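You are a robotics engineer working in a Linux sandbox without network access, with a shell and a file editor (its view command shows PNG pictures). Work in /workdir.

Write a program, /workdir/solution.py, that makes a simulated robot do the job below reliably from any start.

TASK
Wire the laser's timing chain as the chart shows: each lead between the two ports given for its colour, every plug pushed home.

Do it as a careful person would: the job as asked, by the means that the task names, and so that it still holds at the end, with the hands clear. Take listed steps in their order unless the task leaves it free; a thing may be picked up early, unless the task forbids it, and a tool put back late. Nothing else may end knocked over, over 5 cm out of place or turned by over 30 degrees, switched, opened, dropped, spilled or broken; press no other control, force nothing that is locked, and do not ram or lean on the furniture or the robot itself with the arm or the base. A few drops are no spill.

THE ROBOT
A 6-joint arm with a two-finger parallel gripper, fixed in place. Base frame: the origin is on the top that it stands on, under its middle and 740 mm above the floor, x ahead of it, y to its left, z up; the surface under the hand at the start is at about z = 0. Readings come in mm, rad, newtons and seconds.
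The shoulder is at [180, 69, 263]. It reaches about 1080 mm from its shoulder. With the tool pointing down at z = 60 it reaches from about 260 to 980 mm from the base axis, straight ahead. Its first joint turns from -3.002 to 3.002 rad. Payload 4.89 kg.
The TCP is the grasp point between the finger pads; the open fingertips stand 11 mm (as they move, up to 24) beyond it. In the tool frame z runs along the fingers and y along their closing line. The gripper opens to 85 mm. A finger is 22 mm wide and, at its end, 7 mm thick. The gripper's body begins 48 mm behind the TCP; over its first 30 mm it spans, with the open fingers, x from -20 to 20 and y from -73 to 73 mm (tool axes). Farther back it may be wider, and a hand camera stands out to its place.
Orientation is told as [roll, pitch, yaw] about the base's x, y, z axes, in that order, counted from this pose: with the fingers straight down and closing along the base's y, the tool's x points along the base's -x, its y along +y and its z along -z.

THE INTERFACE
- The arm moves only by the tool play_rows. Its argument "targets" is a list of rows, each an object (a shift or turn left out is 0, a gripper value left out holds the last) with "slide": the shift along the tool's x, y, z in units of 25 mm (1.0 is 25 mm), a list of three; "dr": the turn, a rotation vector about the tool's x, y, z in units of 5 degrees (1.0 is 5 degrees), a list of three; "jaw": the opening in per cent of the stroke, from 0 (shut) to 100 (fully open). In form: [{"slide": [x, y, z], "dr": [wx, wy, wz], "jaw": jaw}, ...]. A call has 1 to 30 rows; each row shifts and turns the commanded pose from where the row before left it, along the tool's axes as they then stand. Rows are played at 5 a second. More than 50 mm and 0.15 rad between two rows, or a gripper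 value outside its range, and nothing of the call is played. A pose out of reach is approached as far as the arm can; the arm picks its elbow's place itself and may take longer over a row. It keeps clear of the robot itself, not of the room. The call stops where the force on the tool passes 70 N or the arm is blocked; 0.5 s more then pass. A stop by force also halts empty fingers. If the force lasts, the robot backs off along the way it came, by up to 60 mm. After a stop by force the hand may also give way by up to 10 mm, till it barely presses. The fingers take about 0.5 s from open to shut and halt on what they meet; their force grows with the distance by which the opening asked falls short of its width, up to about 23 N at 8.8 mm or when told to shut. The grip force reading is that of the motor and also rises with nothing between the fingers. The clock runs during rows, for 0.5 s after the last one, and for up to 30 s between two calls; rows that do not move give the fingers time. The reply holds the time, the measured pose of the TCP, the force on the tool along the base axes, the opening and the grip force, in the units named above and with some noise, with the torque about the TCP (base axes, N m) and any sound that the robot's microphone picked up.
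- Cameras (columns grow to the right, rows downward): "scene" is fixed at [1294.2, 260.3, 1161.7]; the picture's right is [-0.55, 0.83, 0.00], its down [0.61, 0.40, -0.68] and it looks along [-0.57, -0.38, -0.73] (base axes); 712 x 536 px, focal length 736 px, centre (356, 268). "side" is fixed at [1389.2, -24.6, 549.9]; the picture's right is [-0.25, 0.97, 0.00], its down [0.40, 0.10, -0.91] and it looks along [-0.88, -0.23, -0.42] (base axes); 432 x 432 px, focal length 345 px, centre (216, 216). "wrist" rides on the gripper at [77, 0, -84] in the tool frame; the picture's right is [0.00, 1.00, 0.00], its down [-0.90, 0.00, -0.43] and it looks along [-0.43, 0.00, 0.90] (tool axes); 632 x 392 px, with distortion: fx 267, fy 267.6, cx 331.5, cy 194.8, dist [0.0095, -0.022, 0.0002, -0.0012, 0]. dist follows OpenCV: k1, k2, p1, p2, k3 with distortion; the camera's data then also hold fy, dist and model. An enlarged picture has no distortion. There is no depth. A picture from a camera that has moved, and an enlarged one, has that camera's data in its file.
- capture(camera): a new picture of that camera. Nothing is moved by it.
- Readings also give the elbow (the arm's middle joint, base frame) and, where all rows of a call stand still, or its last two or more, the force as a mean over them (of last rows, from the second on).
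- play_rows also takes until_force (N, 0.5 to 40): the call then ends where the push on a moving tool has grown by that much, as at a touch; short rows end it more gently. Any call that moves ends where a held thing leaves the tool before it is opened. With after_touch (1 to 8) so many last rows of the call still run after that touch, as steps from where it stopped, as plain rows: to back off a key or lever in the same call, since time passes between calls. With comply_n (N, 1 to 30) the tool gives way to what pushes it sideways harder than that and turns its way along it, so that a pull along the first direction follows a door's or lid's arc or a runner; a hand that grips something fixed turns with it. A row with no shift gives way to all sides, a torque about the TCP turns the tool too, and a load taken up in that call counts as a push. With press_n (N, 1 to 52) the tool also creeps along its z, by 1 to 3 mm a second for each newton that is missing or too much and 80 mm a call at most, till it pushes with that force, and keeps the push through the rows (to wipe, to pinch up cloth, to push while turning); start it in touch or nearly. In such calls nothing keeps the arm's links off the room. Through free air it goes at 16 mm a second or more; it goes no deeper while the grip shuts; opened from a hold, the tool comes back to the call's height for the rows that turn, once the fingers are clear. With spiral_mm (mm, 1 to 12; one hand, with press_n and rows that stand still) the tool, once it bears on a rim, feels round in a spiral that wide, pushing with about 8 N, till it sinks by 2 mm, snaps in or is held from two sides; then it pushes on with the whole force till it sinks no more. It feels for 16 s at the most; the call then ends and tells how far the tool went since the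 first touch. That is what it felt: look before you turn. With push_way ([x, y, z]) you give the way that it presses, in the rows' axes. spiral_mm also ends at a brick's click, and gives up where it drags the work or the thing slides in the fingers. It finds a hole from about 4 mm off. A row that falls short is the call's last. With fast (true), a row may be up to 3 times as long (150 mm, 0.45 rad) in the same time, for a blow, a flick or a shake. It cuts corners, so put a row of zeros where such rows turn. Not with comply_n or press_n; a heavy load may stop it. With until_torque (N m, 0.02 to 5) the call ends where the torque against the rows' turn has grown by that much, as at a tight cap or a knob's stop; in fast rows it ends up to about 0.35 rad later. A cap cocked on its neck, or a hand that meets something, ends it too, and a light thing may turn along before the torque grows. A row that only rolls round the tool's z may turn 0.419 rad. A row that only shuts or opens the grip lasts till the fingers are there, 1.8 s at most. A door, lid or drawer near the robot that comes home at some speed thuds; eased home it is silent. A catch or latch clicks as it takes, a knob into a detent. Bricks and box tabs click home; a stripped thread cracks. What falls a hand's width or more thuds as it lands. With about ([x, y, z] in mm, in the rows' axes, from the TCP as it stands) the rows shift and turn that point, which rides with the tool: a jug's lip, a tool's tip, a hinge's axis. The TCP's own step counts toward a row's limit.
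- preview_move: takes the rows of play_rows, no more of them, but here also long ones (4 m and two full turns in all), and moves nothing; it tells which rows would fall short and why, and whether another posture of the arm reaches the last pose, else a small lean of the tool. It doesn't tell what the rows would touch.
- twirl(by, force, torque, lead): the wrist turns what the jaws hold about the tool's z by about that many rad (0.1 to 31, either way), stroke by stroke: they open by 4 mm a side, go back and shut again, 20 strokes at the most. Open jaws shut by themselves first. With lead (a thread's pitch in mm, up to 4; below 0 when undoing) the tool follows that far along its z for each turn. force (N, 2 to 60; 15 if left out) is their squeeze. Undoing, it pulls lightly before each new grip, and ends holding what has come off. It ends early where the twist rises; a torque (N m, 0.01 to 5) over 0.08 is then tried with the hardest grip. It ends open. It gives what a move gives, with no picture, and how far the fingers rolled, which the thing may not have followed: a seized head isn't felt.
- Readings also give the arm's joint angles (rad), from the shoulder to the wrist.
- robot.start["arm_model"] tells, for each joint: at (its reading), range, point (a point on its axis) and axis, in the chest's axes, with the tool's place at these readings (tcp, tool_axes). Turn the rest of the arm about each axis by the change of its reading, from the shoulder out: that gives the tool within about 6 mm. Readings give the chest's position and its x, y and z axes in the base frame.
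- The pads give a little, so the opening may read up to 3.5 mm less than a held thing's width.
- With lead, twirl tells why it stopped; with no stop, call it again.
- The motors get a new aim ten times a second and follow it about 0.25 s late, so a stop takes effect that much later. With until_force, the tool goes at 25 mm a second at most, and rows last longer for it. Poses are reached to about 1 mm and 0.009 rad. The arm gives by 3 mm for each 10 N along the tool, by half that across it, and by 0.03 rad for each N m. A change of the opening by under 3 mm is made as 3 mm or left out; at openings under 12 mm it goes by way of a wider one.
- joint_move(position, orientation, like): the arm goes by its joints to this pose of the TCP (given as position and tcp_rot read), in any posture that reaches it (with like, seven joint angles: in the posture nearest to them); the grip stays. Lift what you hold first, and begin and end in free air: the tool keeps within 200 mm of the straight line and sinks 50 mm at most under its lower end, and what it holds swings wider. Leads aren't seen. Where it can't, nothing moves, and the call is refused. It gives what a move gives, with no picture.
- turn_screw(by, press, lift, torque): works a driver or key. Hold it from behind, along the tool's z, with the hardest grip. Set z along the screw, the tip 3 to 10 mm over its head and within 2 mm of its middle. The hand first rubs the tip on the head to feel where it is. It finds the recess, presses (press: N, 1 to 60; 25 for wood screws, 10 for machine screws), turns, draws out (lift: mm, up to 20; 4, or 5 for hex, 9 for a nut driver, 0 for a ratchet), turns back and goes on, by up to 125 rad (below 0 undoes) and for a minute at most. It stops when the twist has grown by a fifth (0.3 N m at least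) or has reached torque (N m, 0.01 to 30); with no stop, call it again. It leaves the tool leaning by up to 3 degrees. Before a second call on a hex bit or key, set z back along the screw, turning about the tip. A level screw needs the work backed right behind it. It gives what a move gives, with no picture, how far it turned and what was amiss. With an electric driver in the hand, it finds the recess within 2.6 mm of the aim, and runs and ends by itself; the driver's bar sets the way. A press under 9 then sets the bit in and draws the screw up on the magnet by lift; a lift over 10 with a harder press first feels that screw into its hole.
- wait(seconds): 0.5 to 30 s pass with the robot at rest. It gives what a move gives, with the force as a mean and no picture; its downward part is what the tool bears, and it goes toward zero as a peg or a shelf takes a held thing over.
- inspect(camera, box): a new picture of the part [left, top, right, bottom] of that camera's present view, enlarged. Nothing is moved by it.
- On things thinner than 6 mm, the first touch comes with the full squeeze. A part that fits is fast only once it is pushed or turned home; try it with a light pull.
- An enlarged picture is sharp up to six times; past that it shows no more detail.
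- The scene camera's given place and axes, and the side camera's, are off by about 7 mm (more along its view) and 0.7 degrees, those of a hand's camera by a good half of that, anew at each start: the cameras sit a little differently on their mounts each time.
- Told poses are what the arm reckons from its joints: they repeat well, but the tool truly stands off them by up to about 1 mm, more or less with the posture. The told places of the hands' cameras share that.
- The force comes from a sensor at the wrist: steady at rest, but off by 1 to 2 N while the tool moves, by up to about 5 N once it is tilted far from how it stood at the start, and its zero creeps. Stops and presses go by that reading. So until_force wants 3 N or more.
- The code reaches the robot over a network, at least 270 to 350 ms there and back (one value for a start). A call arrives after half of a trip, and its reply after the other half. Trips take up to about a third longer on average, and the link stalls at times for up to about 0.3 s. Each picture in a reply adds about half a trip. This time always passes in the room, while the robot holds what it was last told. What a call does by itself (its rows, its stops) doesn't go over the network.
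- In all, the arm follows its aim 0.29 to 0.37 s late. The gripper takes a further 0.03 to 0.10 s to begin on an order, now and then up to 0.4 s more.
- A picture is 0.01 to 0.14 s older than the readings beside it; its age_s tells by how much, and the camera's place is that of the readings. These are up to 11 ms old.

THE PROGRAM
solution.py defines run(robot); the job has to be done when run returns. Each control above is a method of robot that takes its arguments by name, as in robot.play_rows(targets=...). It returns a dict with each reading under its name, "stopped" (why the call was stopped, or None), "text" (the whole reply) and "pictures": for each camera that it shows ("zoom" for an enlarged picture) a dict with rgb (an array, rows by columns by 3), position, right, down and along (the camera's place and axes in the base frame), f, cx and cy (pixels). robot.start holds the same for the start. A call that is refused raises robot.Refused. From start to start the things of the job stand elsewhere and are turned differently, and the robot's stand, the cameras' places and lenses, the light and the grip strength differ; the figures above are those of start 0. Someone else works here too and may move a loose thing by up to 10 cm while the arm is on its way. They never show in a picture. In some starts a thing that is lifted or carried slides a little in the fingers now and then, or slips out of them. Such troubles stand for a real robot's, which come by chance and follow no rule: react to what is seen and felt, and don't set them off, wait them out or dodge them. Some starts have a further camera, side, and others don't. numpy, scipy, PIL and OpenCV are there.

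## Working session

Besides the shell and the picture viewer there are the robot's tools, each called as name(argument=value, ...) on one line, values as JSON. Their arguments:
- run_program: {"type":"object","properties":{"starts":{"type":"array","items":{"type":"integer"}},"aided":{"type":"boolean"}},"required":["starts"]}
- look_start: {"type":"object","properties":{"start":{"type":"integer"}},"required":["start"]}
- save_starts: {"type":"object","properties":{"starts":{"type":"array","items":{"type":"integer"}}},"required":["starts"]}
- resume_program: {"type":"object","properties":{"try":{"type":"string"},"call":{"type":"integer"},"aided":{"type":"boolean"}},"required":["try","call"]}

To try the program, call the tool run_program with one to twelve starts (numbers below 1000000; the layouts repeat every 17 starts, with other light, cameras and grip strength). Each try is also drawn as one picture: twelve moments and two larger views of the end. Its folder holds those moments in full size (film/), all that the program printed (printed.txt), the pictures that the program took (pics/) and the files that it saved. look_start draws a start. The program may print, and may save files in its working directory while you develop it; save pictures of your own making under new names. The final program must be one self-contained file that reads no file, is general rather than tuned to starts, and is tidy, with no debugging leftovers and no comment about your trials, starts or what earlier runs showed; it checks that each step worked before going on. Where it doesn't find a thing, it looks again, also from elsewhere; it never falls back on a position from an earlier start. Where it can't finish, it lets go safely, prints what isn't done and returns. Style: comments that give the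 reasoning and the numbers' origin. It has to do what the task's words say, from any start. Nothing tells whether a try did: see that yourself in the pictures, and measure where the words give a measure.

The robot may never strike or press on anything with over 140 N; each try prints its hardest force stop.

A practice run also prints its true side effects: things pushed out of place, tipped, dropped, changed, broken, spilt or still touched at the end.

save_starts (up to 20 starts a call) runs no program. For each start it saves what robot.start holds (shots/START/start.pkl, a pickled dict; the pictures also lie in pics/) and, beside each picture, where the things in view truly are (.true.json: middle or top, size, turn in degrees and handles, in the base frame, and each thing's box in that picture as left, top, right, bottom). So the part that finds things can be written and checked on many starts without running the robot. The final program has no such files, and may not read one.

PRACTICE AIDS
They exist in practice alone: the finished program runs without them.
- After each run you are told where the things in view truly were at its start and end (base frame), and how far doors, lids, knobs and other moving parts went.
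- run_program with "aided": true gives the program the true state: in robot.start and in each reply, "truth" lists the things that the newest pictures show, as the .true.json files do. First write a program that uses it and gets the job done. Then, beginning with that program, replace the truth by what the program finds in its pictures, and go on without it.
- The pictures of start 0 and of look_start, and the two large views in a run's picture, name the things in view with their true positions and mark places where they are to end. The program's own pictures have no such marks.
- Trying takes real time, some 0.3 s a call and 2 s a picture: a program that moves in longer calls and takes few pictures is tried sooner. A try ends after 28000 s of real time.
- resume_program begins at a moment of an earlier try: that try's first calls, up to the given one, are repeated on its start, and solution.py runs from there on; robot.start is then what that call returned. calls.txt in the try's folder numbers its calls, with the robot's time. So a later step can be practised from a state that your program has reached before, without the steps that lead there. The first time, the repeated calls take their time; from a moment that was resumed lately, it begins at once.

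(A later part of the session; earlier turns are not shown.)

```bash
cd /workdir; cat dev/parts/70_job.py
```

```text
# ------------------------------------------------------------------------------------------------ the job

CORNER = np.array([FINGER_HALF_WIDTH, 0.0, FINGER_END])  # the fingers' lowest edge while the hand leans back
DEEP = PLUG_RADIUS - 1.0                        # that edge goes so far below a plug's axis: to 1 mm over the bench,
SHALLOW = PLUG_RADIUS - 2 * CABLE_RADIUS - 0.1  # or just over the cables that lie on it
LEAD_LENGTH = 550.0
LEG = 280.0  # a lead at rest is a hairpin, with its bend so far behind the tips
SNAG = 6.0   # a seated plug comes out at 8.5 N, so no lead is pulled harder than this
HOME = 2.2   # a plug that has snapped in is seen within this of its place; one that hasn't stands out by 4.5 mm or more
SNUG = 1.0   # and within this when it is seen squarely from above, unless a pull has made it slide
GIVE = 0.27  # mm by which the arm gives for each newton
MOST_TRIES = 12  # failures allowed for each lead
COLOURS = {port: colour for colour, ports in CHART.items() for port in ports}
# Places (u, n) before the row to look down on when a plug is missing, the likeliest first, and how steeply.
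LOOKOUTS = [(-130, 130, 85), (70, 130, 85), (70, 300, 85), (-130, 300, 85), (-130, 450, 85), (120, 450, 85), (270, 150, 85),
            (-330, 130, 85), (-300, 380, 85), (300, 320, 85), (-60, 40, 60), (200, 50, 60), (-280, 50, 60),
            (-200, 180, 62), (20, 200, 62)]


class Mishap(Exception):
    """A step didn't work, but may when it is tried afresh."""


class NoPlug(Mishap):
    """The fingers found a mere cable where a plug was seen."""


@dataclass(frozen=True)
class Hold:
    """A way to hold a plug: the hand leans back by `tilt`; its lowest edge is `back` behind the tip, `sink` under it."""
    tilt: float
    back: float
    sink: float

    @property
    def cost(self):
        """How far it is from the firmest hold, which has 17 mm of the barrel between the pads."""
        return abs(self.tilt - 20) / 7 + abs(self.back - 38) / 5 + 2 * (self.sink < DEEP)

    def plug(self, colour):
        """The plug so held, in the tool frame."""
        axis = np.array([-math.cos(deg(self.tilt)), 0.0, math.sin(deg(self.tilt))])
        return Plug(colour, CORNER + self.sink * np.cross([0, -1, 0], axis) + self.back * axis, axis)


HOLDS = sorted([Hold(tilt, back, DEEP) for tilt in (20, 16, 14, 12, 8) for back in (38, 44, 50)]
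               + [Hold(tilt, back, DEEP) for tilt, back in ((27, 32), (27, 38), (13, 52), (12, 53))]
               + [Hold(tilt, back, SHALLOW) for tilt, back in ((12, 39), (12, 44), (8, 39), (8, 44), (17, 32.5))],
               key=lambda hold: hold.cost)
# Ways to take a plug: (cost, hold, yaw, roll). The shutting fingers turn a plug by a few degrees, which helps at the last
# joint's end. In a shallow hold the hand can also lean away from a panel, till the lower finger meets the bench.
GRASPS = sorted(((hold.cost + abs(yaw) / 6 + abs(roll) / 10, hold, yaw, roll) for hold in HOLDS for yaw in (0, 7, -7, 14, -14)
                 for roll in ((0, 9, -9, 17, -17) if hold.sink == SHALLOW else (0,))), key=lambda grasp: grasp[0])
# Ways in to a port: their cost, and the tip's first and last place (u, n, z) before it. Where the robot's own foot leaves
# little room, the hand rolls aside and comes in along the panel.
ENTRIES = ((0, (0, 66, 25), (0, 16, 0)), (1, (0, 16, 55), (0, 8, 0)), (1.5, (90, 23, 25), (0, 8, 0)),
           (3, (90, 13, 15), (0, 3, 0)), (3, (70, 6, 35), (0, 3, 0)))
ROLLS = (0, -10, 10, -20, 20, -25, -30, -35, -40, -50, -55, -60, -65)
# Where none of these fits, the hand lies as flat as the bench allows, brings the tip by these places (u, n, z) to the
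# port's mouth, and swings about it a little to pass between the panel and the foot.
FLAT = deg(-71)
SQUEEZE = ((90, 10, 15), (12, 3, 0), (1.3, 1, 0))
SWINGS = np.radians(np.arange(-5, 5.1, 0.25))


def posing(held, tip, heading, pitch=0.0, roll=0.0):
    """The hand's pose that puts a held plug's tip there, pointing that way."""
    return Pose(tip, heading, math.asin(held.axis[2]) + pitch, roll).putting(held.tip, tip)


def swung(pose, centre, angle):
    """The pose turned about the vertical through this centre."""
    return replace(pose, place=centre + Rotation.from_rotvec(angle * UP).apply(pose.place - centre),
                   heading=pose.heading + angle)


def opening_for(radius, skew):
    """The opening that clears something round by 3 mm a side when the fingers stand so many degrees askew to it."""
    return max(2 * radius / math.cos(deg(skew)) + 2 * FINGER_HALF_WIDTH * math.tan(deg(abs(skew))) + 6, 15.0)


class Job:
    def __init__(self, arm, bench):
        self.arm, self.bench = arm, bench
        self.cast = None  # the grey bench's chroma in the hand camera's pictures
        self.loose = []   # the plugs on the bench, as last seen
        self.views = []   # the pictures from above, the newest first
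        self.recent = []  # those taken since a lead was last touched
        self.spots = []   # and the places that they were meant to show
        self.docking = {}  # what `docking_cost` has worked out
        self.waits = {}   # port: the ports that its plug would shut off
        self.cramped = set()  # the ports that the hand has to squeeze in to
        self.failures = dict.fromkeys(CHART, 0)
        self.awkward = []  # the plugs that couldn't be taken as they lay
        self.phantoms = []  # the findings that turned out to be no plugs, such as two cables side by side
        self.missed = []   # the poses in which the fingers didn't get what they came for
        self.proud = set()  # the ports whose plugs were last seen standing out

    # ---- finding plugs

    def look_down(self, spot, elevation=85):
        """Look at the bench round this spot from above, and bring the list of loose plugs up to date."""
        arm = self.arm
        self.spots.append(spot)
        sides = sorted(itertools.product((0, 30, -30, 60, -60, 90, -90), (0, 5, -8, -16, -25), (320, 370)),
                       key=lambda side: abs(side[0]) / 30 + abs(side[1]) / 4 + side[2] / 50)
        if not arm.travel(arm.viewpoint(spot * [1, 1, 0], self.bench.row.inward - deg(aside), deg(elevation + steeper),
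                                        distance, deg(16)) for aside, steeper, distance in sides):
            return
        # This part of the picture is free of the fingers.
        view = View(arm.robot.inspect(camera="wrist", box=[150, 0, 512, 225])["pictures"]["zoom"], arm.camera_error)
        if self.cast is None:
            tints = chroma(view.rgb)
            self.cast = np.median(tints.real) + 1j * np.median(tints.imag)
        view.leads = mark_leads(view, self.cast, {COLOURS[port] for port in self.bench.filled})
        self.views.insert(0, view)
        self.recent.append(view)
        keep("down", self, view)
        found = [plug for plug in find_plugs(view, self.bench, self.cast) if self.is_loose(plug)]
        for plug in found:
            plug.cable = trace_cable(plug, view, self.cast)
            plug.under = lying_across(plug, [plug.at(COLLAR_END + 2), plug.at(BOOT_END)] + [place for place, _ in plug.cable])
        # An older finding stands unless this picture shows that the plug has moved since.
        older = [plug for plug in self.loose if all(math.dist(plug.middle, other.middle) > 11 for other in found)
                 and (plug.view in self.recent or not view.shows(view.project(plug.at([-5, 70])), 10).all())]
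        plugs = sorted(found + older, key=lambda plug: (plug.view not in self.recent, -plug.score))
        self.loose = [plug for colour, ports in CHART.items()
                      for plug in [plug for plug in plugs if plug.colour == colour][:len(set(ports) - self.bench.filled)]]

    def is_loose(self, plug):
        """Whether to take this finding for a plug on the bench. Plugs in the ports look much the same from above."""
        place = plug.view.at_height(plug.view.project(plug.middle), PORT_HEIGHT)
        seated = any(math.dist(place, self.seated(port).middle) < 15 and plug.colour in (COLOURS[port], "white")
                     for port in self.bench.filled)
        doubted = any(other.colour == plug.colour and math.dist(other.middle, plug.middle) < 30 for other in self.phantoms)
        return not seated and plug.score > (0.87 if doubted else 0.7)

    def lost_end(self, colour):
        """A stand-in for a plug that isn't found, where its cable is seen farthest from the lead's ports; or None."""
        ports = np.mean([self.bench.port(port) for port in set(CHART[colour]) & self.bench.filled or CHART[colour]], 0)
        ends = []
        for view in self.recent:
            places = view.at_height(np.argwhere(view.leads[colour] > view.leads["thick"])[::5, ::-1], PLUG_RADIUS)
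            before = (self.bench.row.to_local(places)[:, 1] > 10) & (self.bench.distance(places) > 10)
            ends += [(place, view) for place in places[before] if math.dist(place, ports) < LEAD_LENGTH - BOOT_END]
        tried = []
        for place, view in sorted(ends, key=lambda end: -math.dist(end[0], ports)):
            if len(tried) < 40 and all(math.dist(place, other) > 15 for other in tried):
                tried.append(place)
                plugs = [Plug(colour, place + BOOT_END * level(heading), level(heading), view=view)
                         for heading in np.radians(np.arange(0, 360, 30))]
                for plug in plugs:
                    plug.cable = trace_cable(plug, view, self.cast)
                plug = max(plugs, key=lambda plug: len(plug.cable))
                if len(plug.cable) >= 8:  # no speck or glint is 80 mm long
                    return plug
        return None

    def seated(self, port, out=0.0):
        """The plug in this port, so far from home."""
        normal = self.bench.panel(port).axes[1]
        return Plug(COLOURS[port], self.bench.port(port) + normal * (out - PIN_END), -normal)

    def view_of(self, points):
        """The newest picture from above that shows all these points, or None."""
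        return next((view for view in self.views if view.shows(view.project(points)).all()), None)

    def clutter(self, place):
        """The share of the bench round this place that leads cover."""
        points = place + grid(*[np.arange(-36, 37, 3)] * 2, [0])
        view = self.view_of(points)
        return sample(view.leads["any"], view.project(points)).mean() if view else 0.02

    def crowding(self, pose, opening, place, direction, radius):
        """How much of the room under and between the fingers is taken by other things than this round one, 0 to 1."""
        reach = opening / 2 + FINGER_THICKNESS
        # The pads' ends, and their backs as far as these can't just shoulder a plug aside.
        points = pose.to_base(np.concatenate([grid(np.arange(-11, 14, 2), np.linspace(1 - reach, reach - 1, 27), [FINGER_END]),
                                              grid(np.arange(-7, 8, 2), [-reach - 3, -reach - 1, reach + 1, reach + 3], [17])]))
        view = self.view_of(points)
        if view is None:
            return 0.01
        # (mask, the height at which to look, how high such a thing gets): a wired lead may hang in the air.
        layers = [("any", radius, 2 * CABLE_RADIUS - 0.7), ("thick", radius, 2 * PLUG_RADIUS - 1.5)]
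        layers += [("wired", height, height + 5) for height in (10, 25, PORT_HEIGHT)]
        taken = []
        for mask, height, top in layers:
            pixels = view.project(points * [1, 1, 0] + height * UP)
            beside = np.abs((view.at_height(pixels, radius) - place) @ np.cross(UP, direction)) > radius + 2
            taken.append(sample(view.leads[mask], pixels) * beside * (points[:, 2] < top))
        return np.any(taken, 0).mean()

    # ---- planning

    def room(self, poses):
        """What these poses leave round the shut hand. Leeway counts for more, as the robot keeps a margin of its own."""
        return np.minimum(self.arm.clearance(poses, 2 * PLUG_RADIUS, 5), self.arm.leeway(poses) + 1.5)

    def at_port(self, port, held, roll, place):
        """The pose with the held plug's tip at this place (u, n, z) from the port."""
        panel = self.bench.panel(port)
        tip = self.bench.port(port) + np.asarray(place) @ panel.axes
        if port not in self.cramped:
            return posing(held, tip, panel.inward, roll=roll)
        poses = [posing(held, tip, panel.inward, swing, roll) for swing in SWINGS]
        return poses[np.argmax(self.room(poses) - 20 * np.abs(SWINGS))]

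    def docks(self, port, held, slack=0.0):
        """Ways to bring a held plug home, the roomy ones first: (cost, [entry, just before the port, ..., home])."""
        arm = self.arm
        if port in self.cramped:
            way = [self.at_port(port, held, FLAT, place) for place in (*SQUEEZE, (0, -PIN_END, 0))]
            if self.room(steps_along(way[0], way, 10.0, 1.0)).min() > 0.6 - slack / 4:
                yield 9, way
            return
        # A push is aimed 4 mm past home, as the arm gives; so a way with less leeway than 6 mm is a last resort.
        for (tight, leeway), roll in itertools.product(((0, 6), (6, 1), (8, -slack)), ROLLS):
            home = self.at_port(port, held, deg(roll), (0, -PIN_END, 0))
            for cost, *places in ENTRIES if arm.is_clear([home], 2.5 - slack / 3, leeway) else ():
                way = [self.at_port(port, held, deg(roll), place) for place in places]
                if arm.is_clear(steps_along(way[0], way, 25.0, 1.0), 4 - slack / 3, leeway):
                    yield tight + abs(roll) / 10 + cost, way + [home]

    def docking_cost(self, port, hold):
        neighbours = frozenset(other for other in self.bench.filled if self.are_neighbours(port, other))
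        key = port, hold, port in self.cramped, neighbours
        if key not in self.docking:
            self.docking[key] = next(self.docks(port, hold.plug(COLOURS[port])), [math.inf])[0]
        return self.docking[key]

    def are_neighbours(self, port, other):
        return math.dist(self.bench.port(port), self.bench.port(other)) < 190

    def way_in(self, port, held, via, slack):
        """A way by these poses that ends with the held plug just before the port, from where it can go home; or None."""
        for _, (entry, *rest) in itertools.islice(self.docks(port, held, slack), 8):
            way = self.arm.way_to(entry, via, then=rest)
            if way:
                return way + rest[:1]
        return None

    def plan_order(self):
        """Find the ports that the hand can get at, and those that it needs their neighbours' room for."""
        def cost(port, filled):
            self.bench.filled = filled
            return next((hold.cost + cost for hold in HOLDS if (cost := self.docking_cost(port, hold)) < math.inf), 99)

        self.cramped = {port for port in COLOURS if cost(port, set()) == 99}
        alone = {port: cost(port, set()) for port in COLOURS}
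        self.waits = {port: set() for port in COLOURS if alone[port] < 99}
< truncated lines 252-477 >
....moved(-12 * now.axes[:, 2])]]
        clearance, leeway = min(arm.clearance([now], opening)[0] - 1, 3), min(arm.leeway([now])[0] - 4, 0)
        for way in ways:
            if arm.is_clear(steps_along(now, way, 15.0, 1.0), clearance, leeway, opening) and arm.reaches(way):
                arm.move(way, step=15)
                return

    def put_down(self):
        """Lower whatever the fingers hold onto the bench, away from the panels, and let go."""
        arm, axes = self.arm, self.bench.row.axes
        now = arm.now
        if arm.width > 1 and arm.reading["gripper_force"] > 5 and now.to_base(CORNER)[2] > 15:
            out = max(130 - self.bench.row.to_local(now.place)[1], 0)
            for u, n in ((0, out), (100, out), (200, out), (0, 0)):
                over = replace(now, roll=0.0).moved([u, n, 0] @ axes)
                down = over.moved(UP * (5 - over.to_base(CORNER)[2]))
                way = arm.is_clear([over, down], 4) and arm.way_to(over, then=[down])
                if way:
                    if not arm.feel_along(way + [down], SNAG) and arm.now.apart(down) < 20:
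                        arm.move([arm.now.moved(3 * UP)])  # the fingers aren't to open while they bear on something
                    break
        self.let_go()

    # ---- plugging in

    def carry(self, port, lift):
        """Bring the held plug to just before its port."""
        arm = self.arm
        way = self.way_in(port, arm.held, [arm.now.moved(lift)], slack=5)
        if not way:
            raise Mishap("the port can't be reached with the plug held so")
        if not arm.feel_along(way, SNAG):
            raise Mishap("the lead is caught" if arm.width > 11 else "the plug slipped out of the fingers")

    def see_held(self):
        """Bring the held plug's place in the hand up to date; returns the picture."""
        arm = self.arm
        if arm.width < 11:
            raise Mishap("the plug slipped out of the fingers")
        view = arm.look(around(arm.now.to_base([-16, 0, 27]), 26))
        keep("before", self, view)
        seen = fit_held(arm.held, view, self.cast)
        note("  held", ((seen.tip - arm.held.tip) @ np.array([arm.held.axis, [0, 1, 0], np.cross([0, -1, 0], arm.held.axis)]).T).round(1),
             round(math.degrees(math.asin(seen.axis[2]) - math.asin(arm.held.axis[2])), 1), round(seen.score, 2), arm.width, arm.reading["gripper_force"])
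        if seen.score < 0.33:
            raise Mishap("the plug has slid out of line in the fingers")
        arm.held = seen
        return view

    def port_offset(self, view, port):
        """How far (u, n, z) this picture shows the port from its surveyed place, going by its neighbours too."""
        bench, panel, offsets = self.bench, self.bench.panel(port), []
        for other in INSTRUMENTS[bench.owner[port]][3].keys() - bench.filled:
            place = bench.port(other)
            pixel = bench.see_port(view, other, 4) if view.shows(view.project(place), 25) else None
            if pixel is not None:
                ray = view.ray(pixel)
                seen = view.place - ray * panel.to_local(view.place)[1] / (ray @ panel.axes[1])
                offsets.append((seen - place) @ panel.axes.T)
        note("  ports", np.round(offsets, 1).tolist())
        return np.median(offsets + [np.zeros(3)] * (len(offsets) % 2 == 0), axis=0)

    def push(self, port, entered=False):
        """Push the held plug on, step by step. Returns whether it went home, and the tip's n at the first touch.

        In its port a plug gives by 3 mm while the force grows to 11 N, snaps in at 15 N, and is home 7.6 mm after the
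        first touch. Beside the port it doesn't give.
        """
        arm, panel = self.arm, self.bench.panel(port)
        arm.rest()
        zero, step = arm.force, 1.7
        depths, forces = [panel.to_local(arm.now.to_base(arm.held.tip))[1]], [0.0]
        home, touch, roll = False, None, arm.now.roll
        tilts = [self.at_port(port, arm.held, roll, (0, depths[0], 0)).tilt]
        while depths[-1] > (touch or 0) - 11 and forces[-1] < 28 and len(depths) < 28:
            now, aim = arm.now, max(depths[-1] - GIVE * forces[-1] - step, -PIN_END)
            tilts.append(self.at_port(port, arm.held, roll, (0, aim, 0)).tilt)
            tip = now.to_base(arm.held.tip) - step * panel.axes[1]
            goal = now.moved(0, tilt=tilts[-1] - tilts[-2]).putting(arm.held.tip, tip)
            # Two rows that stand still make the force a mean.
            arm.reading = arm.robot.play_rows(targets=rows_for(now, [goal]) + [{}, {}])
            depths.append(panel.to_local(arm.now.to_base(arm.held.tip))[1])
            forces.append((arm.force - zero) @ panel.axes[1])
            if len(depths) > 3 and depths[-4] - depths[-1] < 0.5 and forces[-1] - forces[-4] < 1.5:
                home = touch is not None and touch - depths[-1] > 7  # the arm goes no farther
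                break
            if touch is None and forces[-1] > 3.5:
                touch = depths[-1] if forces[-1] - forces[-2] > 4 else np.interp(3.5, forces[-2:], depths[-2:])
            if touch is not None:
                pushed = forces[-1] > 19 if entered else forces[-1] > 14 and touch - depths[-1] > 5.8
                home = pushed and depths[-2] - depths[-1] < 0.8
                if home or (forces[-1] > 12 and touch - depths[-1] < 1.2 and not entered):
                    break
        note("  push", home, " ".join(f"{d:.1f}/{f:.0f}" for d, f in zip(depths, forces)), ((arm.force - zero) @ panel.axes.T).round())
        arm.move([arm.now.moved(panel.axes[1] * GIVE * max(forces[-1], 0))])
        return home, touch

    def plug_in(self, port):
        """Push the held plug home from just before its port."""
        arm, panel = self.arm, self.bench.panel(port)
        planned = arm.held
        view = self.see_held()
        # If the plug has shifted in the fingers, the hand may need another way in.
        if math.dist(planned.tip, arm.held.tip) > 3.5 or planned.axis @ arm.held.axis < math.cos(deg(5)) \
                or port not in self.cramped and not arm.reaches([self.at_port(port, arm.held, arm.now.roll, (0, -PIN_END, 0))]):
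            self.carry(port, 3 * panel.axes[1])
            view = self.see_held()
        before, offset = arm.now, self.port_offset(view, port)
        mouth = SQUEEZE[-1] if port in self.cramped else (0, 3, 0)
        # The port's mouth draws the pin in from 2 mm off.
        for aside, up in ((0, 0), (0, 0), (0, 2.2), (0, -2.2), (2.2, 0), (-2.2, 0)):
            start = self.at_port(port, arm.held, before.roll, offset + mouth + [aside, 0, up])
            arm.move([start], until_force=SNAG)
            note("  start", ((arm.now.to_base(arm.held.tip) - self.bench.port(port)) @ panel.axes.T).round(1), (offset + mouth).round(1), round(math.degrees(start.tilt - math.asin(arm.held.axis[2])), 1), self.room([start, arm.now]).round(1), arm.reading["stopped"], "short" in arm.reading["text"])
            home, touch = self.push(port)
            if home:
                return
            out = max(4 - panel.to_local(arm.now.to_base(arm.held.tip))[1], 4)
            arm.move([start, before] if port in self.cramped else [arm.now.moved(panel.axes[1] * out)])
            view = self.see_held()
            if touch is not None:
                # The touch tells how far along the line of sight the plug is, which a picture tells least well.
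                sight = unit(arm.held.tip - view.pose.to_tool(view.place)) * [1, 0, 1]
                arm.held = replace(arm.held, tip=arm.held.tip + sight * np.clip(touch / (sight @ arm.held.axis), -4, 4))
        raise Mishap("the plug doesn't go into the port")

    def stands_out(self, port):
        """How far from home the hand camera sees this port's plug: infinite if the port is empty, None if it is hidden."""
        home = self.seated(port)
        view = self.arm.look([around(home.at(5), 14), around(home.at(55), 14)])
        keep("seated", self, view, home)
        for guess in (0.0, 6.0):
            plug = fit_plug(self.seated(port, guess), [view], self.cast, np.array([4, 1, 0.4, deg(2), deg(1 + guess / 2)]))
            note("  sits", port, ((plug.tip - home.tip) @ self.bench.panel(port).axes.T).round(1), plug.score)
            out = (home.tip - plug.tip) @ home.axis
            if plug.score[:4].mean() > 0.5 and plug.score[2] > 0.3 and out > -HOME:
                return out
        return None if self.bench.see_port(view, port, 4) is None else math.inf

    def check(self, port, limit, from_here=False):
        """What `stands_out` tells of this port. Where that is over the limit or hidden, other sides are tried."""
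        arm, middle, inward = self.arm, self.seated(port).middle, self.bench.panel(port).inward
        outs = [self.stands_out(port)] if from_here else []
        for aside, elevation in ((0, 62), (-35, 55), (-65, 50), (25, 60), (-85, 40)):
            seen = [out for out in outs if out is not None]
            if seen and (seen[-1] < limit or len(seen) > 1):
                break
            if arm.travel(itertools.islice(arm.viewpoints(middle, inward + deg(aside), deg(elevation), 200, deg(8)), 50), 10):
                outs.append(self.stands_out(port))
        return min((out for out in outs if out is not None), default=None)

    def push_again(self, port, out):
        """Take a plug that stands out of its port by so much where it is, and push it on."""
        arm = self.arm
        for hold in HOLDS:
            held = hold.plug(COLOURS[port])
            for _, (*_, home) in itertools.islice(self.docks(port, held), 1):
                pose = self.at_port(port, held, home.roll, (0, out - PIN_END, 0))
                off = pose.moved(-22 * pose.axes[:, 2])
                way = arm.is_clear([off], 2.5) and arm.way_to(off, then=[pose, home])
                if way and arm.move(way, jaw=OPEN + 3) and arm.move([pose], until_force=SNAG):
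                    arm.grip(0)
                    arm.held = held
                    if arm.width > 11:
                        self.push(port, entered=True)
                    return self.let_go()

    def tend(self, port, limit, from_here=False):
        """Look at the plug in this port, and push it again if it stands out by over the limit; True if it didn't."""
        # If no side shows the port, the last push, which was felt to go home, still stands.
        first = out = self.check(port, limit, from_here) or 0.0
        for allowed in (limit, HOME):
            if allowed < out < math.inf:
                self.bench.filled.remove(port)
                self.push_again(port, out)
                self.bench.filled.add(port)
                out = self.check(port, HOME, from_here=True) or 0.0
        self.proud.discard(port)
        if out == math.inf:
            self.bench.filled.remove(port)
        elif out > HOME:
            self.proud.add(port)
        return first <= limit

    def connect(self, plug, port):
        if not self.pick(plug, port):
            self.failures[plug.colour] += 0.5
            return self.lay_out(plug, port)
        self.loose.remove(plug)
        self.carry(port, 55 * UP)
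        try:
            self.plug_in(port)
        except Mishap:
            # The fingers may have slid off a plug that the port holds.
            self.put_down()
            if self.check(port, HOME) in (None, math.inf):
                raise
        else:
            self.let_go()
        self.bench.filled.add(port)
        self.tend(port, HOME, from_here=True)
        if port not in self.bench.filled:
            raise Mishap("the plug doesn't stay in its port")

    def wire(self):
        """Fill the ports that can be filled."""
        row = self.bench.row
        lookouts = [(row.to_base([u, n, 0]), elevation) for u, n, elevation in LOOKOUTS]
        unsearched = list(lookouts)
        while any(map(self.open_ports, CHART)):
            choice = self.choose()
            # A begun lead's other plug is sought at once, before more leads lie on it.
            missing = [colour for colour in CHART if len(self.open_ports(colour)) in ((1,) if choice else (1, 2))
                       and all(plug.colour != colour for plug in self.loose)]
            if missing and unsearched:
                self.look_down(*unsearched.pop(0))
                continue
            if stand_ins := list(filter(None, map(self.lost_end, missing))):
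                self.loose += stand_ins
                self.awkward += stand_ins
                continue
            if not choice:
                return
            plug, port = choice
            stale = plug.view not in self.recent
            if stale or all(math.dist(plug.at(70.0), spot) > 100 for spot in self.spots):
                self.look_down(plug.at(70.0))
                self.loose = [other for other in self.loose if not (stale and other is plug)]
                continue
            note("==", plug.colour, port, row.to_local(plug.middle)[:2].round(), round(math.degrees(wrap(plug.heading - row.inward))), round(plug.score, 2), plug.under or "")
            unsearched = list(lookouts)
            try:
                self.connect(plug, port)
            except Mishap as mishap:
                print(f"{plug.colour} lead to {port}: {mishap}")
                self.failures[plug.colour] += 1
                if isinstance(mishap, NoPlug):
                    self.phantoms.append(plug)
                    self.loose = [other for other in self.loose if other is not plug]
                self.recent, self.spots = [], []
                self.put_down()
                unsearched.insert(0, (self.arm.now.place, 85))

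    def run(self):
        self.arm.grip(OPEN)
        for u, n, elevation in LOOKOUTS[:4]:
            self.look_down(self.bench.row.to_base([u, n, 0]), elevation)
        self.plan_order()
        # Work on one lead may draw another's plug out, so all are looked at again until none has needed a hand.
        for limit in (SNUG, HOME, HOME, HOME):
            self.wire()
            if all([self.tend(port, limit) for port in self.bench.owner if port in self.bench.filled]):
                return

    def withdraw(self):
        """Take the hand up over the open bench."""
        row = self.bench.row
        self.arm.travel(Pose(row.to_base([u, n, 250]), row.inward) for u, n in ((0, 200), (100, 150), (100, 300)))


def run(robot):
    arm = Arm(robot)
    try:
        job = Job(arm, survey(arm))
    except Unfinished as reason:
        print(f"Not done: no lead is wired, as {reason}.")
        return
    try:
        job.run()
    except robot.Refused as refusal:
        print(f"The robot refused a step: {refusal}")
        job.put_down()
    job.withdraw()
    missing = [port for port in COLOURS if port not in job.bench.filled - job.proud]
    print(f"Not done: no plug is home in {', '.join(missing)}." if missing else "All twelve plugs are home.")
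```

```bash
cd /workdir; sed -n 248,482p dev/parts/70_job.py
```

```text
        self.cramped = {port for port in COLOURS if cost(port, set()) == 99}
        alone = {port: cost(port, set()) for port in COLOURS}
        self.waits = {port: set() for port in COLOURS if alone[port] < 99}
        losses = {(port, other): cost(port, {other}) - alone[port]
                  for port, other in itertools.permutations(self.waits, 2) if self.are_neighbours(port, other)}
        self.bench.filled = set()
        for (port, other), loss in losses.items():
            if loss > max(losses[other, port], 1.5):
                self.waits[other].add(port)
        note("costs", {port: round(cost, 1) for port, cost in alone.items() if cost}, {port: waits for port, waits in self.waits.items() if waits})

    def wanted(self, port):
        return port in self.waits and port not in self.bench.filled and self.failures[COLOURS[port]] < MOST_TRIES

    def open_ports(self, colour):
        """The ports to fill now. A lead isn't begun while its other end would have to lie about and get buried."""
        ports = list(filter(self.wanted, CHART[colour]))
        return [] if any(self.wanted(other) and other not in ports for port in ports for other in self.waits[port]) else ports

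    def grasps(self, plug, port):
        """Ways to take this plug where it lies and bring it to this port, the best first: (cost, hold, pose, opening)."""
        tip = plug.tip + UP * max(PLUG_RADIUS - plug.middle[2], 0)
        for cost, hold, yaw, roll in sorted(GRASPS, key=lambda grasp: grasp[0] + self.docking_cost(port, grasp[1])):
            pose = posing(hold.plug(plug.colour), tip, plug.heading, plug.pitch, deg(roll))
            pose, opening = swung(pose, plug.at(hold.back - 9), deg(yaw)), opening_for(PLUG_RADIUS, yaw)
            covered = plug.view and lying_across(plug, plug.at(np.array([max(hold.back - 24, COLLAR_END + 2), hold.back + 2])))
            if not covered and self.crowding(pose, opening, tip, plug.axis, PLUG_RADIUS) < 0.018 \
                    and self.docking_cost(port, hold) < math.inf and self.can_come_down(pose, opening):
                yield cost, hold, pose, opening

    def can_come_down(self, pose, opening):
        return all(pose.apart(other) > 6 for other in self.missed) \
            and self.arm.is_clear([pose.moved(UP * up) for up in (0, 20, 40, 60)], 3.5, 2, opening)

    def setbacks(self, plug):
        """How often this plug couldn't be taken as it lies."""
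        return sum(other.colour == plug.colour and math.dist(other.tip, plug.tip) < 6 for other in self.awkward)

    def burying(self, colour, plugs):
        """Over how many of these plugs this lead would arch when it is wired; those close to a panel count double."""
        places = np.reshape([(plug.middle - self.bench.port(port)) @ self.bench.panel(port).axes.T
                             for port in self.open_ports(colour) for plug in plugs if plug.colour != colour], (-1, 3))
        return sum(((np.abs(places[:, 0]) < 45) & (places[:, 1] < n)).sum() for n in (70, 130))

    def choose(self):
        """The plug to take next and its port, or None if no wanted plug is known."""
        options = []
        for plug in self.loose:
            mates = [other for other in self.loose if other.colour == plug.colour and other is not plug]
            # A lead that lies on this one would be dragged along, so it comes first, unless it would then bury this one.
            covered = any(len(self.open_ports(colour)) == 2 and not self.burying(colour, [plug] + mates)
                          for other in [plug] + mates for colour in other.under)
            for port in self.open_ports(plug.colour):
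                grasp, place = not self.setbacks(plug) and next(self.grasps(plug, port), None), self.bench.port(port)
                # Plugs near the panels come first, as wired leads would cover them; a begun lead is finished.
                cost = (self.bench.distance(plug.tip, 500) + 0.2 * math.dist(plug.tip, place)
                        - 900 * any(other in self.bench.filled for other in CHART[plug.colour])
                        + (15 * grasp[0] if grasp else 200) + 250 * covered + 110 * self.burying(plug.colour, self.loose)
                        + 60 * (self.setbacks(plug) + max(self.failures[plug.colour] - 2, 0)))
                for mate in mates:
                    # A lead is a springy hairpin. Unless the move opens it, it drives the other plug under this one.
                    side = np.cross(UP, plug.axis + mate.axis + 1e-3)
                    opening = (place - mate.tip) @ unit(side) * np.sign((plug.middle - mate.middle) @ side)
                    cost += np.clip(90 - opening, 0, 200) * (math.dist(plug.tip, mate.tip) < 130)
                options.append((cost, plug, port))
        return min(options, key=lambda option: option[0])[1:] if options else None

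    # ---- taking plugs

    def measure(self, plug, poses, opening):
        """Look at a loose plug from two sides of these poses, ending above it; returns its exact place."""
        arm, views = self.arm, []
        for shifts in ((50, -50, 30, -30), (0,)):
            goals = [pose.moved(UP * 60 + level(pose.heading + math.pi / 2) * shift) for pose in poses for shift in shifts]
            if arm.travel(goals, clearance=3.5, jaw=opening):
                views.append(arm.look([around(plug.at(5), 14), around(plug.at(50), 14)]))
        if not views:
            return plug
        # The plug may be propped up on cables, or have been found the wrong way round.
        pixel = plug.view.project(plug.middle)
        best = None
        for height, way in ((0, 1), (0, -1), (5, 1), (10, 1), (16, 1), (24, 1)):
            middle = plug.view.at_height(pixel, PLUG_RADIUS + height)
            guess = replace(plug, tip=middle + way * (plug.tip - plug.middle), axis=way * plug.axis)
            fitted = fit_plug(guess, views, self.cast, np.array([4, 3, 1.0 + height / 4, deg(6), deg(3 + height)]))
            if best is None or fitted.score.sum() > best.score.sum():
                best = fitted
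            if best.score[:4].min() > 0.7:
                break
        note("  measured", best.middle.round(1), round(math.degrees(best.pitch), 1), len(views), best.score)
        if best.score[:4].mean() < 0.55:
            raise Mishap("the plug is not where it was seen")
        return best

    def take(self, pose, opening, play, widths):
        """Come down on a thing, at most `play` short of this pose, and shut the fingers on it; returns where."""
        arm = self.arm
        way = arm.way_to(pose.moved(UP * 40), then=[pose])
        self.missed.append(pose)
        if not way or not arm.move(way, jaw=opening):
            raise Mishap("the hand can't get there")
        self.recent, self.spots = [], []
        if not arm.move([pose], until_force=SNAG) and arm.now.place[2] > pose.place[2] + play:
            raise Mishap("the fingers came down on something")
        arm.grip(0)
        if not widths[0] < arm.width < widths[1]:
            raise (NoPlug if 2 < arm.width < min(widths[0], 4) else Mishap)(f"the fingers shut to {arm.width} mm")
        self.missed.pop()
        pose = arm.now
        # The fingers may bear on the bench, and the end of that pressure would be felt as a pull on the lead.
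        arm.move([pose.moved(4 * UP)])
        return pose

    def pick(self, plug, port):
        """Take a loose plug for this port; False if the hand can't get at it."""
        arm = self.arm
        first = [] if self.setbacks(plug) else list(itertools.islice(self.grasps(plug, port), 3))
        self.awkward.append(plug)
        if not first:
            return False
        exact = self.measure(plug, [pose for _, _, pose, _ in first], first[0][3])
        hopeless = set()
        for _, hold, pose, opening in itertools.islice(self.grasps(exact, port), 40):
            above = pose.moved(UP * 55)
            if hold in hopeless or not arm.way_to(above, then=[pose]):
                continue
            if not self.way_in(port, hold.plug(plug.colour), [above], slack=0):
                hopeless.add(hold)
                continue
            note("  hold", hold, round(math.degrees(wrap(pose.heading - exact.heading))), round(math.degrees(pose.roll)))
            # The pads centre the plug and line it up; the rest of its place in the hand stays as it lay.
            lying = exact.in_tool(self.take(pose, opening, hold.sink - 1.3, (11.0, 14.5)))
            axis = unit(lying.axis * [1, 0, 1])
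            arm.held = Plug(plug.colour, lying.at(31.0) * [1, 0, 1] + 31.0 * axis, axis)
            self.awkward.pop()
            return True
        return False

    def pinches(self, plug):
        """Ways to take a plug anyhow, by its barrel or its cable, the best first: (pose, opening, skew, radius)."""
        options = []
        # Close to its port the lead's wired end hangs in the air, where the fingers would shut on it instead.
        wired = [self.seated(port).at(np.array([0.0, 140.0])) * [1, 1, 0]
                 for port in CHART[plug.colour] if port in self.bench.filled]
        spots = [(plug.at(31.0), plug.axis, PLUG_RADIUS, PLUG_RADIUS - sink) for sink in (DEEP, SHALLOW) if plug.is_seen]
        spots += [(*spot, CABLE_RADIUS, 0.7) for spot in plug.cable[1:]]
        for (index, (place, direction, radius, height)), flip, skew, tilt in itertools.product(
                enumerate(spots), (0, 180), (0, 25, -25, 50, -50), (0, 15, 30)):
            # Askew to a cable, the hand can lean away from a panel that it runs along.
            pose = Pose(place, math.atan2(direction[1], direction[0]) + deg(flip + skew), deg(tilt))
            pose = pose.putting(CORNER, place * [1, 1, 0] + UP * height - (5 if tilt else 11) * level(pose.heading))
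            opening = opening_for(radius, skew)
            if opening < 45:
                cost = (index + abs(skew) / 8 + tilt / 10 + flip / 180
                        + 250 * self.crowding(pose, opening, place, direction, radius)
                        + sum(5 for other in self.missed if math.dist(pose.place, other.place) < 20)
                        + sum(10 for ends in wired if from_line(place, *ends) < 40))
                options.append((cost, pose, opening, skew, radius))
        return (option[1:] for option in sorted(options, key=lambda option: option[0]) if self.can_come_down(*option[1:3]))

    def clearings(self, plug, port, bend):
        """Swings (angle, how much nearer) about the bend that bring a plug to where it can be taken, the best first.

        A leg that is only drawn back springs forward again. Swung aside about the bend, it stays.
        """
        fixed = [self.bench.port(other) for other in CHART[plug.colour] if other in self.bench.filled]
        earlier = [other.tip for other in self.awkward if other.colour == plug.colour]
        options = []
        for angle, nearer in grid([-100, -75, -55, -40, -28, -18, 18, 28, 40, 55, 75, 100], [0, 40]):
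            moved = swung(Pose(plug.tip + nearer * unit(bend - plug.tip), plug.heading), bend, deg(angle))
            laid = Plug(plug.colour, moved.place, level(moved.heading))
            u, n, _ = self.bench.row.to_local(laid.tip)
            # These bounds keep the plug on the free part of the bench, before the row.
            if -400 < u < 400 and 70 < n < 420 and all(math.dist(laid.tip, place) < 0.77 * LEAD_LENGTH for place in fixed):
                grasp = posing(HOLDS[0].plug(plug.colour), laid.tip, laid.heading)
                room = min(self.bench.distance(laid.middle), self.arm.leeway([grasp, grasp.moved(UP * 60)]).min() + 100, 140)
                opening = min([math.dist(laid.tip, place) for place in fixed] + [200])
                cost = (abs(abs(angle) - 35) / 25 + nearer / 40 - room / 25 - opening / 50 + 30 * self.clutter(laid.middle)
                        + math.dist(laid.tip, self.bench.port(port)) / 300
                        + sum(2 for tip in earlier if math.dist(tip, laid.tip) < 50))
                options.append((cost, deg(angle), nearer, laid))
        options.sort(key=lambda option: option[0])
        return ([option[1:3] for option in options[:12] if any(self.grasps(option[3], port))]
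                or [option[1:3] for option in options])[:6]

    def lay_out(self, plug, port):
        """Take a plug that can't go to its port as it lies, and lay it down in the open."""
        arm = self.arm
        plug.cable = max([plug.cable] + [trace_cable(plug, view, self.cast) for view in self.recent], key=len)
        end, direction = plug.cable[-1] if plug.cable else (plug.at(BOOT_END), plug.axis)
        bend = end - direction * (LEG - BOOT_END - 10 * len(plug.cable))
        clearings = self.clearings(plug, port, bend)
        # The hand turns along with the cable, or less where the last joint would come to its end.
        for share, (pose, opening, skew, radius) in itertools.product((1, 0.5, 0), itertools.islice(self.pinches(plug), 20)):
            # If there is room, draw the plug out from under what lies on it; then lift it over the other leads.
            back = unit((bend - pose.place) * [1, 1, 0])
            drawn = pose.moved(50 * back + 5 * UP)
            drawn = drawn if plug.under and self.can_come_down(drawn, opening) else pose.moved(15 * UP)
            for angle, nearer in clearings:
                turn = share * (angle - deg(skew))
                goal = swung(pose.moved(nearer * back + 2 * UP, heading=turn - angle), bend, angle)
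                start, lifted, above = arm.unwound([pose, drawn.moved(45 * UP), goal.moved(55 * UP)])
                if abs(above.heading - start.heading - turn) > 1 or not self.can_come_down(goal, opening):
                    continue
                way = arm.route(lifted, above)
                way = way and [drawn, lifted] + way + [goal]
                if way and arm.way_to(pose.moved(UP * 40), then=[pose] + way):
                    note("  laying", self.bench.row.to_local(pose.place).round(), "to", self.bench.row.to_local(goal.place).round(), round(math.degrees(angle)), share, "skew", skew, "r", radius, plug.under)
                    self.take(pose, opening, radius + 0.4 - pose.to_base(CORNER)[2], (radius / 2, 2 * radius + 2.5))
                    done = arm.feel_along(way, SNAG)
                    moved = plug.in_tool(pose.moved(0, heading=-deg(skew))).in_base(arm.now)
                    self.loose = [moved if other is plug else other for other in self.loose]
                    if not done:
                        self.missed.append(pose)
                        raise Mishap("the lead is caught")
                    return self.let_go()
        self.awkward += [plug] * 4  # so that any other plug is tried before this one is again
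        raise Mishap("neither the plug nor its cable can be reached")

    def let_go(self):
        """Open the fingers and draw them off."""
        arm = self.arm
        opening = max(OPEN, arm.width + 6 * (arm.reading["gripper_force"] > 5))
        arm.grip(opening)
        arm.held = None
        now, along = arm.now, self.bench.row.axes[0]
        back, off = -level(now.heading), now.moved(-22 * now.axes[:, 2])
        ways = [[off, off.moved(shift)] for shift in (40 * UP + 10 * back, 40 * UP, 15 * UP + 60 * along)]
        ways += [[now.moved(60 * UP)], [off], [now.moved(-12 * now.axes[:, 2])]]
        clearance, leeway = min(arm.clearance([now], opening)[0] - 1, 3), min(arm.leeway([now])[0] - 4, 0)
        for way in ways:
            if arm.is_clear(steps_along(now, way, 15.0, 1.0), clearance, leeway, opening) and arm.reaches(way):
                arm.move(way, step=15)
                return
```

```bash
cd /workdir; cat dev/parts/10_head.py dev/parts/20_view.py dev/parts/60_survey.py
```

```text
"""Wire the laser's timing chain.

Lengths are in mm, angles in rad and forces in N, in the robot's base frame unless said otherwise.
"""
import itertools
import math
from dataclasses import dataclass, replace
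from functools import cache, cached_property

import cv2
import numpy as np
from scipy.optimize import least_squares
from scipy.spatial.transform import Rotation

deg = math.radians
UP = np.array([0.0, 0.0, 1.0])

# The chart: each lead's colour and its two ports.
CHART = {
    "red": ("A", "LAMP"),
    "yellow": ("B", "Q-SWITCH"),
    "green": ("C", "GATE"),
    "blue": ("D", "TRIG"),
    "white": ("E", "CH 2"),
    "orange": ("MONITOR", "CH 1"),
}

# The instruments, measured on rectified pictures of their panels. In an instrument's own frame u runs along
# the panel (to the left as one faces it) from its middle, n out of the panel, and z up from the bench.
# name: (middle in the row's frame, width, height, ports' u, knobs' u and z)
INSTRUMENTS = {
    "laser driver": (250.0, 210.0, 128.0, {"LAMP": 30.0, "Q-SWITCH": -30.0}, [(-75.0, 100.0)]),
    "delay generator": (0.0, 250.0, 104.0, {"A": 90.0, "B": 45.0, "C": 0.0, "D": -45.0, "E": -90.0}, [(-100.0, 83.0)]),
    "gate unit": (-205.0, 130.0, 104.0, {"GATE": 30.0, "MONITOR": -30.0}, []),
    "oscilloscope": (-395.0, 220.0, 144.0, {"CH 1": 60.0, "CH 2": 5.0, "TRIG": -50.0},
                     [(u, z) for u in (-55.0, -83.0) for z in (87.0, 113.0)]),
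}
INSTRUMENT_DEPTH = 200.0
KNOB_RADIUS, KNOB_LENGTH = 7.0, 10.0
PORT_HEIGHT, HOLE_RADIUS, RING_RADIUS = 40.0, 3.25, 7.45

# A plug, measured on enlarged pictures, from its tip backward: pin, metal collar, coloured barrel, boot.
PIN_END, COLLAR_END, BARREL_END, BOOT_END = 9.0, 17.0, 41.0, 52.0
PIN_RADIUS, PLUG_RADIUS, BOOT_RADII, CABLE_RADIUS = 2.5, 6.5, (4.4, 3.2), 2.0

STROKE = 85.0
FINGER_END = 24.0  # the nearly shut fingertips stand this far beyond the TCP
FINGER_HALF_WIDTH, FINGER_THICKNESS = 11.0, 6.5
OPEN = 19.0  # the opening for taking a plug: 3 mm of play a side, and little room needed beside it


def unit(v):
    return v / np.linalg.norm(v, axis=-1, keepdims=True)


def level(heading):
    """The level direction with this heading."""
    return np.array([math.cos(heading), math.sin(heading), 0.0])


def wrap(angle):
    return (angle + math.pi) % math.tau - math.pi


def dot(a, b):
    return np.einsum("...i,...i", a, b)


def from_box(points, middle, half):
    """Each point's distance from a box (below 0 inside)."""
    x, y, z = np.moveaxis(np.abs(points - middle) - half, -1, 0)
    deepest = np.maximum(np.maximum(x, y), z)
    return np.where(deepest < 0, deepest, np.sqrt(np.maximum(x, 0) ** 2 + np.maximum(y, 0) ** 2 + np.maximum(z, 0) ** 2))


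def from_line(points, start, end):
    """Each point's distance from the line between two points."""
    points, line = points - start, np.subtract(end, start)
    return np.linalg.norm(points - np.clip(dot(points, line) / dot(line, line), 0, 1)[..., None] * line, axis=-1)


@dataclass
class Frame:
    """A place and turn on the bench, with local coordinates (u, n, z)."""
    x: float
    y: float
    turn: float

    @property
    def axes(self):
        return np.array([level(self.turn), level(self.turn + math.pi / 2), UP])

    def to_base(self, local):
        return np.asarray(local, float) @ self.axes + [self.x, self.y, 0.0]

    def to_local(self, points):
        return (np.asarray(points, float) - [self.x, self.y, 0.0]) @ self.axes.T

    def shifted(self, u):
        return Frame(*self.to_base([u, 0.0, 0.0])[:2], self.turn)

    @property
    def inward(self):
        """The heading that points into a panel of this frame."""
        return self.turn - math.pi / 2


# ----------------------------------------------------------------------------------------------- pictures

class View:
    """A picture with its camera. `error` corrects the told camera: a turn and a shift in its own axes."""

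    def __init__(self, picture, error=np.zeros(6)):
        self.rgb = picture["rgb"]
        left, _, right = np.linalg.svd([picture["right"], picture["down"], picture["along"]])
        self.told_axes, self.told_place = left @ right, np.array(picture["position"], float)
        self.focal = np.array([picture["f"], picture.get("fy", picture["f"])], float)
        self.centre = np.array([picture["cx"], picture["cy"]], float)
        self.dist = picture.get("dist")
        self.correct(error)

    def correct(self, error):
        self.axes = Rotation.from_rotvec(error[:3]).as_matrix() @ self.told_axes
        self.place = self.told_place + error[3:] @ self.told_axes

    def _distort(self, xy):
        if self.dist is None:
            return xy
        k1, k2, p1, p2, k3 = self.dist
        x, y = xy[..., 0], xy[..., 1]
        r2 = np.minimum(x * x + y * y, 2.6)  # the polynomial folds back beyond the picture's corners
        gain = 1 + r2 * (k1 + r2 * (k2 + r2 * k3))
        return np.stack([x * gain + 2 * p1 * x * y + p2 * (r2 + 2 * x * x),
                         y * gain + p1 * (r2 + 2 * y * y) + 2 * p2 * x * y], -1)

    def project(self, points):
        local = (np.asarray(points, float) - self.place) @ self.axes.T
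        return self._distort(local[..., :2] / np.maximum(local[..., 2:], 1e-3)) * self.focal + self.centre

    def ray(self, pixels):
        xy = seen = (np.asarray(pixels, float) - self.centre) / self.focal
        for _ in range(0 if self.dist is None else 20):
            xy = xy + seen - self._distort(xy)
        return unit(np.concatenate([xy, np.ones_like(xy[..., :1])], -1) @ self.axes)

    def at_height(self, pixels, z):
        """Where the rays through these pixels meet the level z."""
        ray = self.ray(pixels)
        return self.place + ray * (z - self.place[2]) / ray[..., 2:]

    def scale(self, point):
        """Pixels per mm at this point."""
        return self.focal[0] / max((point - self.place) @ self.axes[2], 1.0)

    def shows(self, pixels, margin=0):
        height, width = self.rgb.shape[:2]
        return ((pixels >= margin) & (pixels <= np.array([width, height]) - 1 - margin)).all(-1)


def sample(image, pixels):
    """The image's values at pixels of any array shape, interpolated."""
    flat = np.clip(pixels, -10, 5000).astype(np.float32).reshape(-1, 2)
    count = len(flat)
    flat = np.resize(flat, (-(-count // 1024), 1024, 2))  # remap takes maps of limited side length only
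    values = cv2.remap(image, flat, None, cv2.INTER_LINEAR, borderMode=cv2.BORDER_REPLICATE)
    return values.reshape(-1, *image.shape[2:])[:count].reshape(pixels.shape[:-1] + image.shape[2:])


def blur(image, sigma):
    return cv2.GaussianBlur(image.astype(np.float32), (0, 0), sigma)


def peaks(score, least, radius):
    """(row, column) of the local maxima of at least that score, the best first."""
    top = cv2.dilate(score, np.ones((2 * radius + 1,) * 2, np.uint8))
    found = np.argwhere((score >= top) & (score >= least))
    return found[np.argsort(-score[tuple(found.T)])]


def grid(*axes):
    return np.stack(np.meshgrid(*axes, indexing="ij"), -1).reshape(-1, len(axes))


# --------------------------------------------------------------------------------------------- the survey

# Views from different sides and heights tell the camera's error apart from the ports' places.
# (ports, turn from straight on, elevation, distance)
STATIONS = [(("LAMP", "Q-SWITCH"), -25, 35, 220), (("LAMP", "Q-SWITCH"), 35, 35, 220),
            (("A", "B", "C", "D", "E"), 35, 38, 250), (("A", "B", "C", "D", "E"), 0, 60, 250),
            (("A", "B", "C", "D", "E"), -40, 30, 240), (("D", "E", "GATE", "MONITOR"), 0, 38, 210),
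            (("GATE", "MONITOR"), -40, 32, 200), (("CH 1", "CH 2", "TRIG"), -50, 28, 270),
            (("CH 1", "CH 2", "TRIG"), -10, 50, 240)]


class Unfinished(Exception):
    """The job can't be carried on."""


def around(point, radius):
    return point + grid(*[[-radius, radius]] * 3)


def place_instruments(arm, turn):
    """Find each instrument by its ports, to a few mm. All viewpoints are shifted round by `turn` degrees."""
    bench, row = arm.bench, arm.bench.row
    # Stay far off at first: the row may stand 50 mm from the guess, and the camera's error may stretch it by 9 per cent.
    for u, elevation in ((-80, 38), (-20, 46), (-140, 42)):
        target = row.to_base([u, 0, PORT_HEIGHT])
        goals = [arm.viewpoint(target, row.inward + deg(turn - aside), deg(elevation), 330) for aside in (0, 15, 30)]
        if arm.travel(goals, clearance=70, jaw=STROKE):
            view = arm.look(row.to_base(grid([u - 220, u + 220], [0], [0, 80])))
            if sightings := bench.find_ports(view, "delay generator", 0.09):
                break
    else:
        raise Unfinished("the instruments were not found")
    bench.frames = Bench(bench.row).frames
    arm.camera_error, _ = bench.adjust(sightings)

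    for name in ("oscilloscope", "gate unit", "laser driver"):
        frame = bench.frames[name]
        target = frame.to_base([0, 10, PORT_HEIGHT])
        for aside, elevation, distance in ((0, 45, 280), (-25, 42, 290), (-45, 38, 310), (-15, 55, 330), (15, 50, 300)):
            if arm.travel([arm.viewpoint(target, frame.inward + deg(turn + aside), deg(elevation), distance)], clearance=60) \
                    and bench.find_ports(arm.look(frame.to_base(grid([-120, 120], [-30, 60], [PORT_HEIGHT]))), name, 0.05):
                break
        else:
            raise Unfinished(f"the {name}'s ports were not found")


def calibrate(arm, turn):
    """Measure the ports' places, and the hand camera's error with them."""
    bench, sightings = arm.bench, []

    def sight(ports, aside, elevation, distance):
        places = np.array([bench.port(port) for port in ports])
        heading = bench.panel(ports[0]).inward + deg(turn + aside)
        if arm.travel(arm.viewpoints(places.mean(0), heading, deg(elevation), distance), 25):
            view = arm.look([around(place, 20) for place in places])
            pixels = {port: bench.see_port(view, port, 15) for port in ports}
            sightings.extend((view, port, pixel) for port, pixel in pixels.items() if pixel is not None)

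    for count, station in enumerate(STATIONS):
        sight(*station)
        if count > 2 and sightings:
            arm.camera_error, _ = bench.adjust(sightings)
    if not sightings:
        raise Unfinished("no port was seen from close by")
    for aside, elevation in ((-20, 45), (10, 42), (-35, 40), (None, None)):
        arm.camera_error, misses = bench.adjust(sightings)
        good = [port for (_, port, _), miss in zip(sightings, misses) if miss < 1.5]
        unsure = [ports for _, _, _, ports, _ in INSTRUMENTS.values()
                  if sum(good.count(port) > 1 for port in ports) < 2 or not set(ports) <= set(good)]
        note("survey", np.degrees(arm.camera_error[:3]), arm.camera_error[3:].round(1), round(bench.port_height, 1), len(good), misses.max().round(1), unsure)
        if not unsure:
            return
        if aside is None:
            raise Unfinished(f"the ports {[port for ports in unsure for port in ports]} were not seen well")
        for ports in unsure:
            sight(tuple(ports), aside, elevation, 240)


def survey(arm):
    """Find the instruments and their ports, beginning afresh from other viewpoints as long as that fails."""
    guesses = [guess_row(View(picture)) for name, picture in arm.robot.start["pictures"].items() if name != "wrist"]
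    for turn, (row, _) in itertools.product((0, -12, 12), sorted(guesses, key=lambda guess: -guess[1])):
        arm.bench, arm.camera_error = Bench(row), np.zeros(6)
        try:
            place_instruments(arm, turn)
            calibrate(arm, turn)
            return arm.bench
        except Unfinished as reason:
            print(f"Looking again, as {reason}.")
    raise Unfinished("the ports were not found")
```

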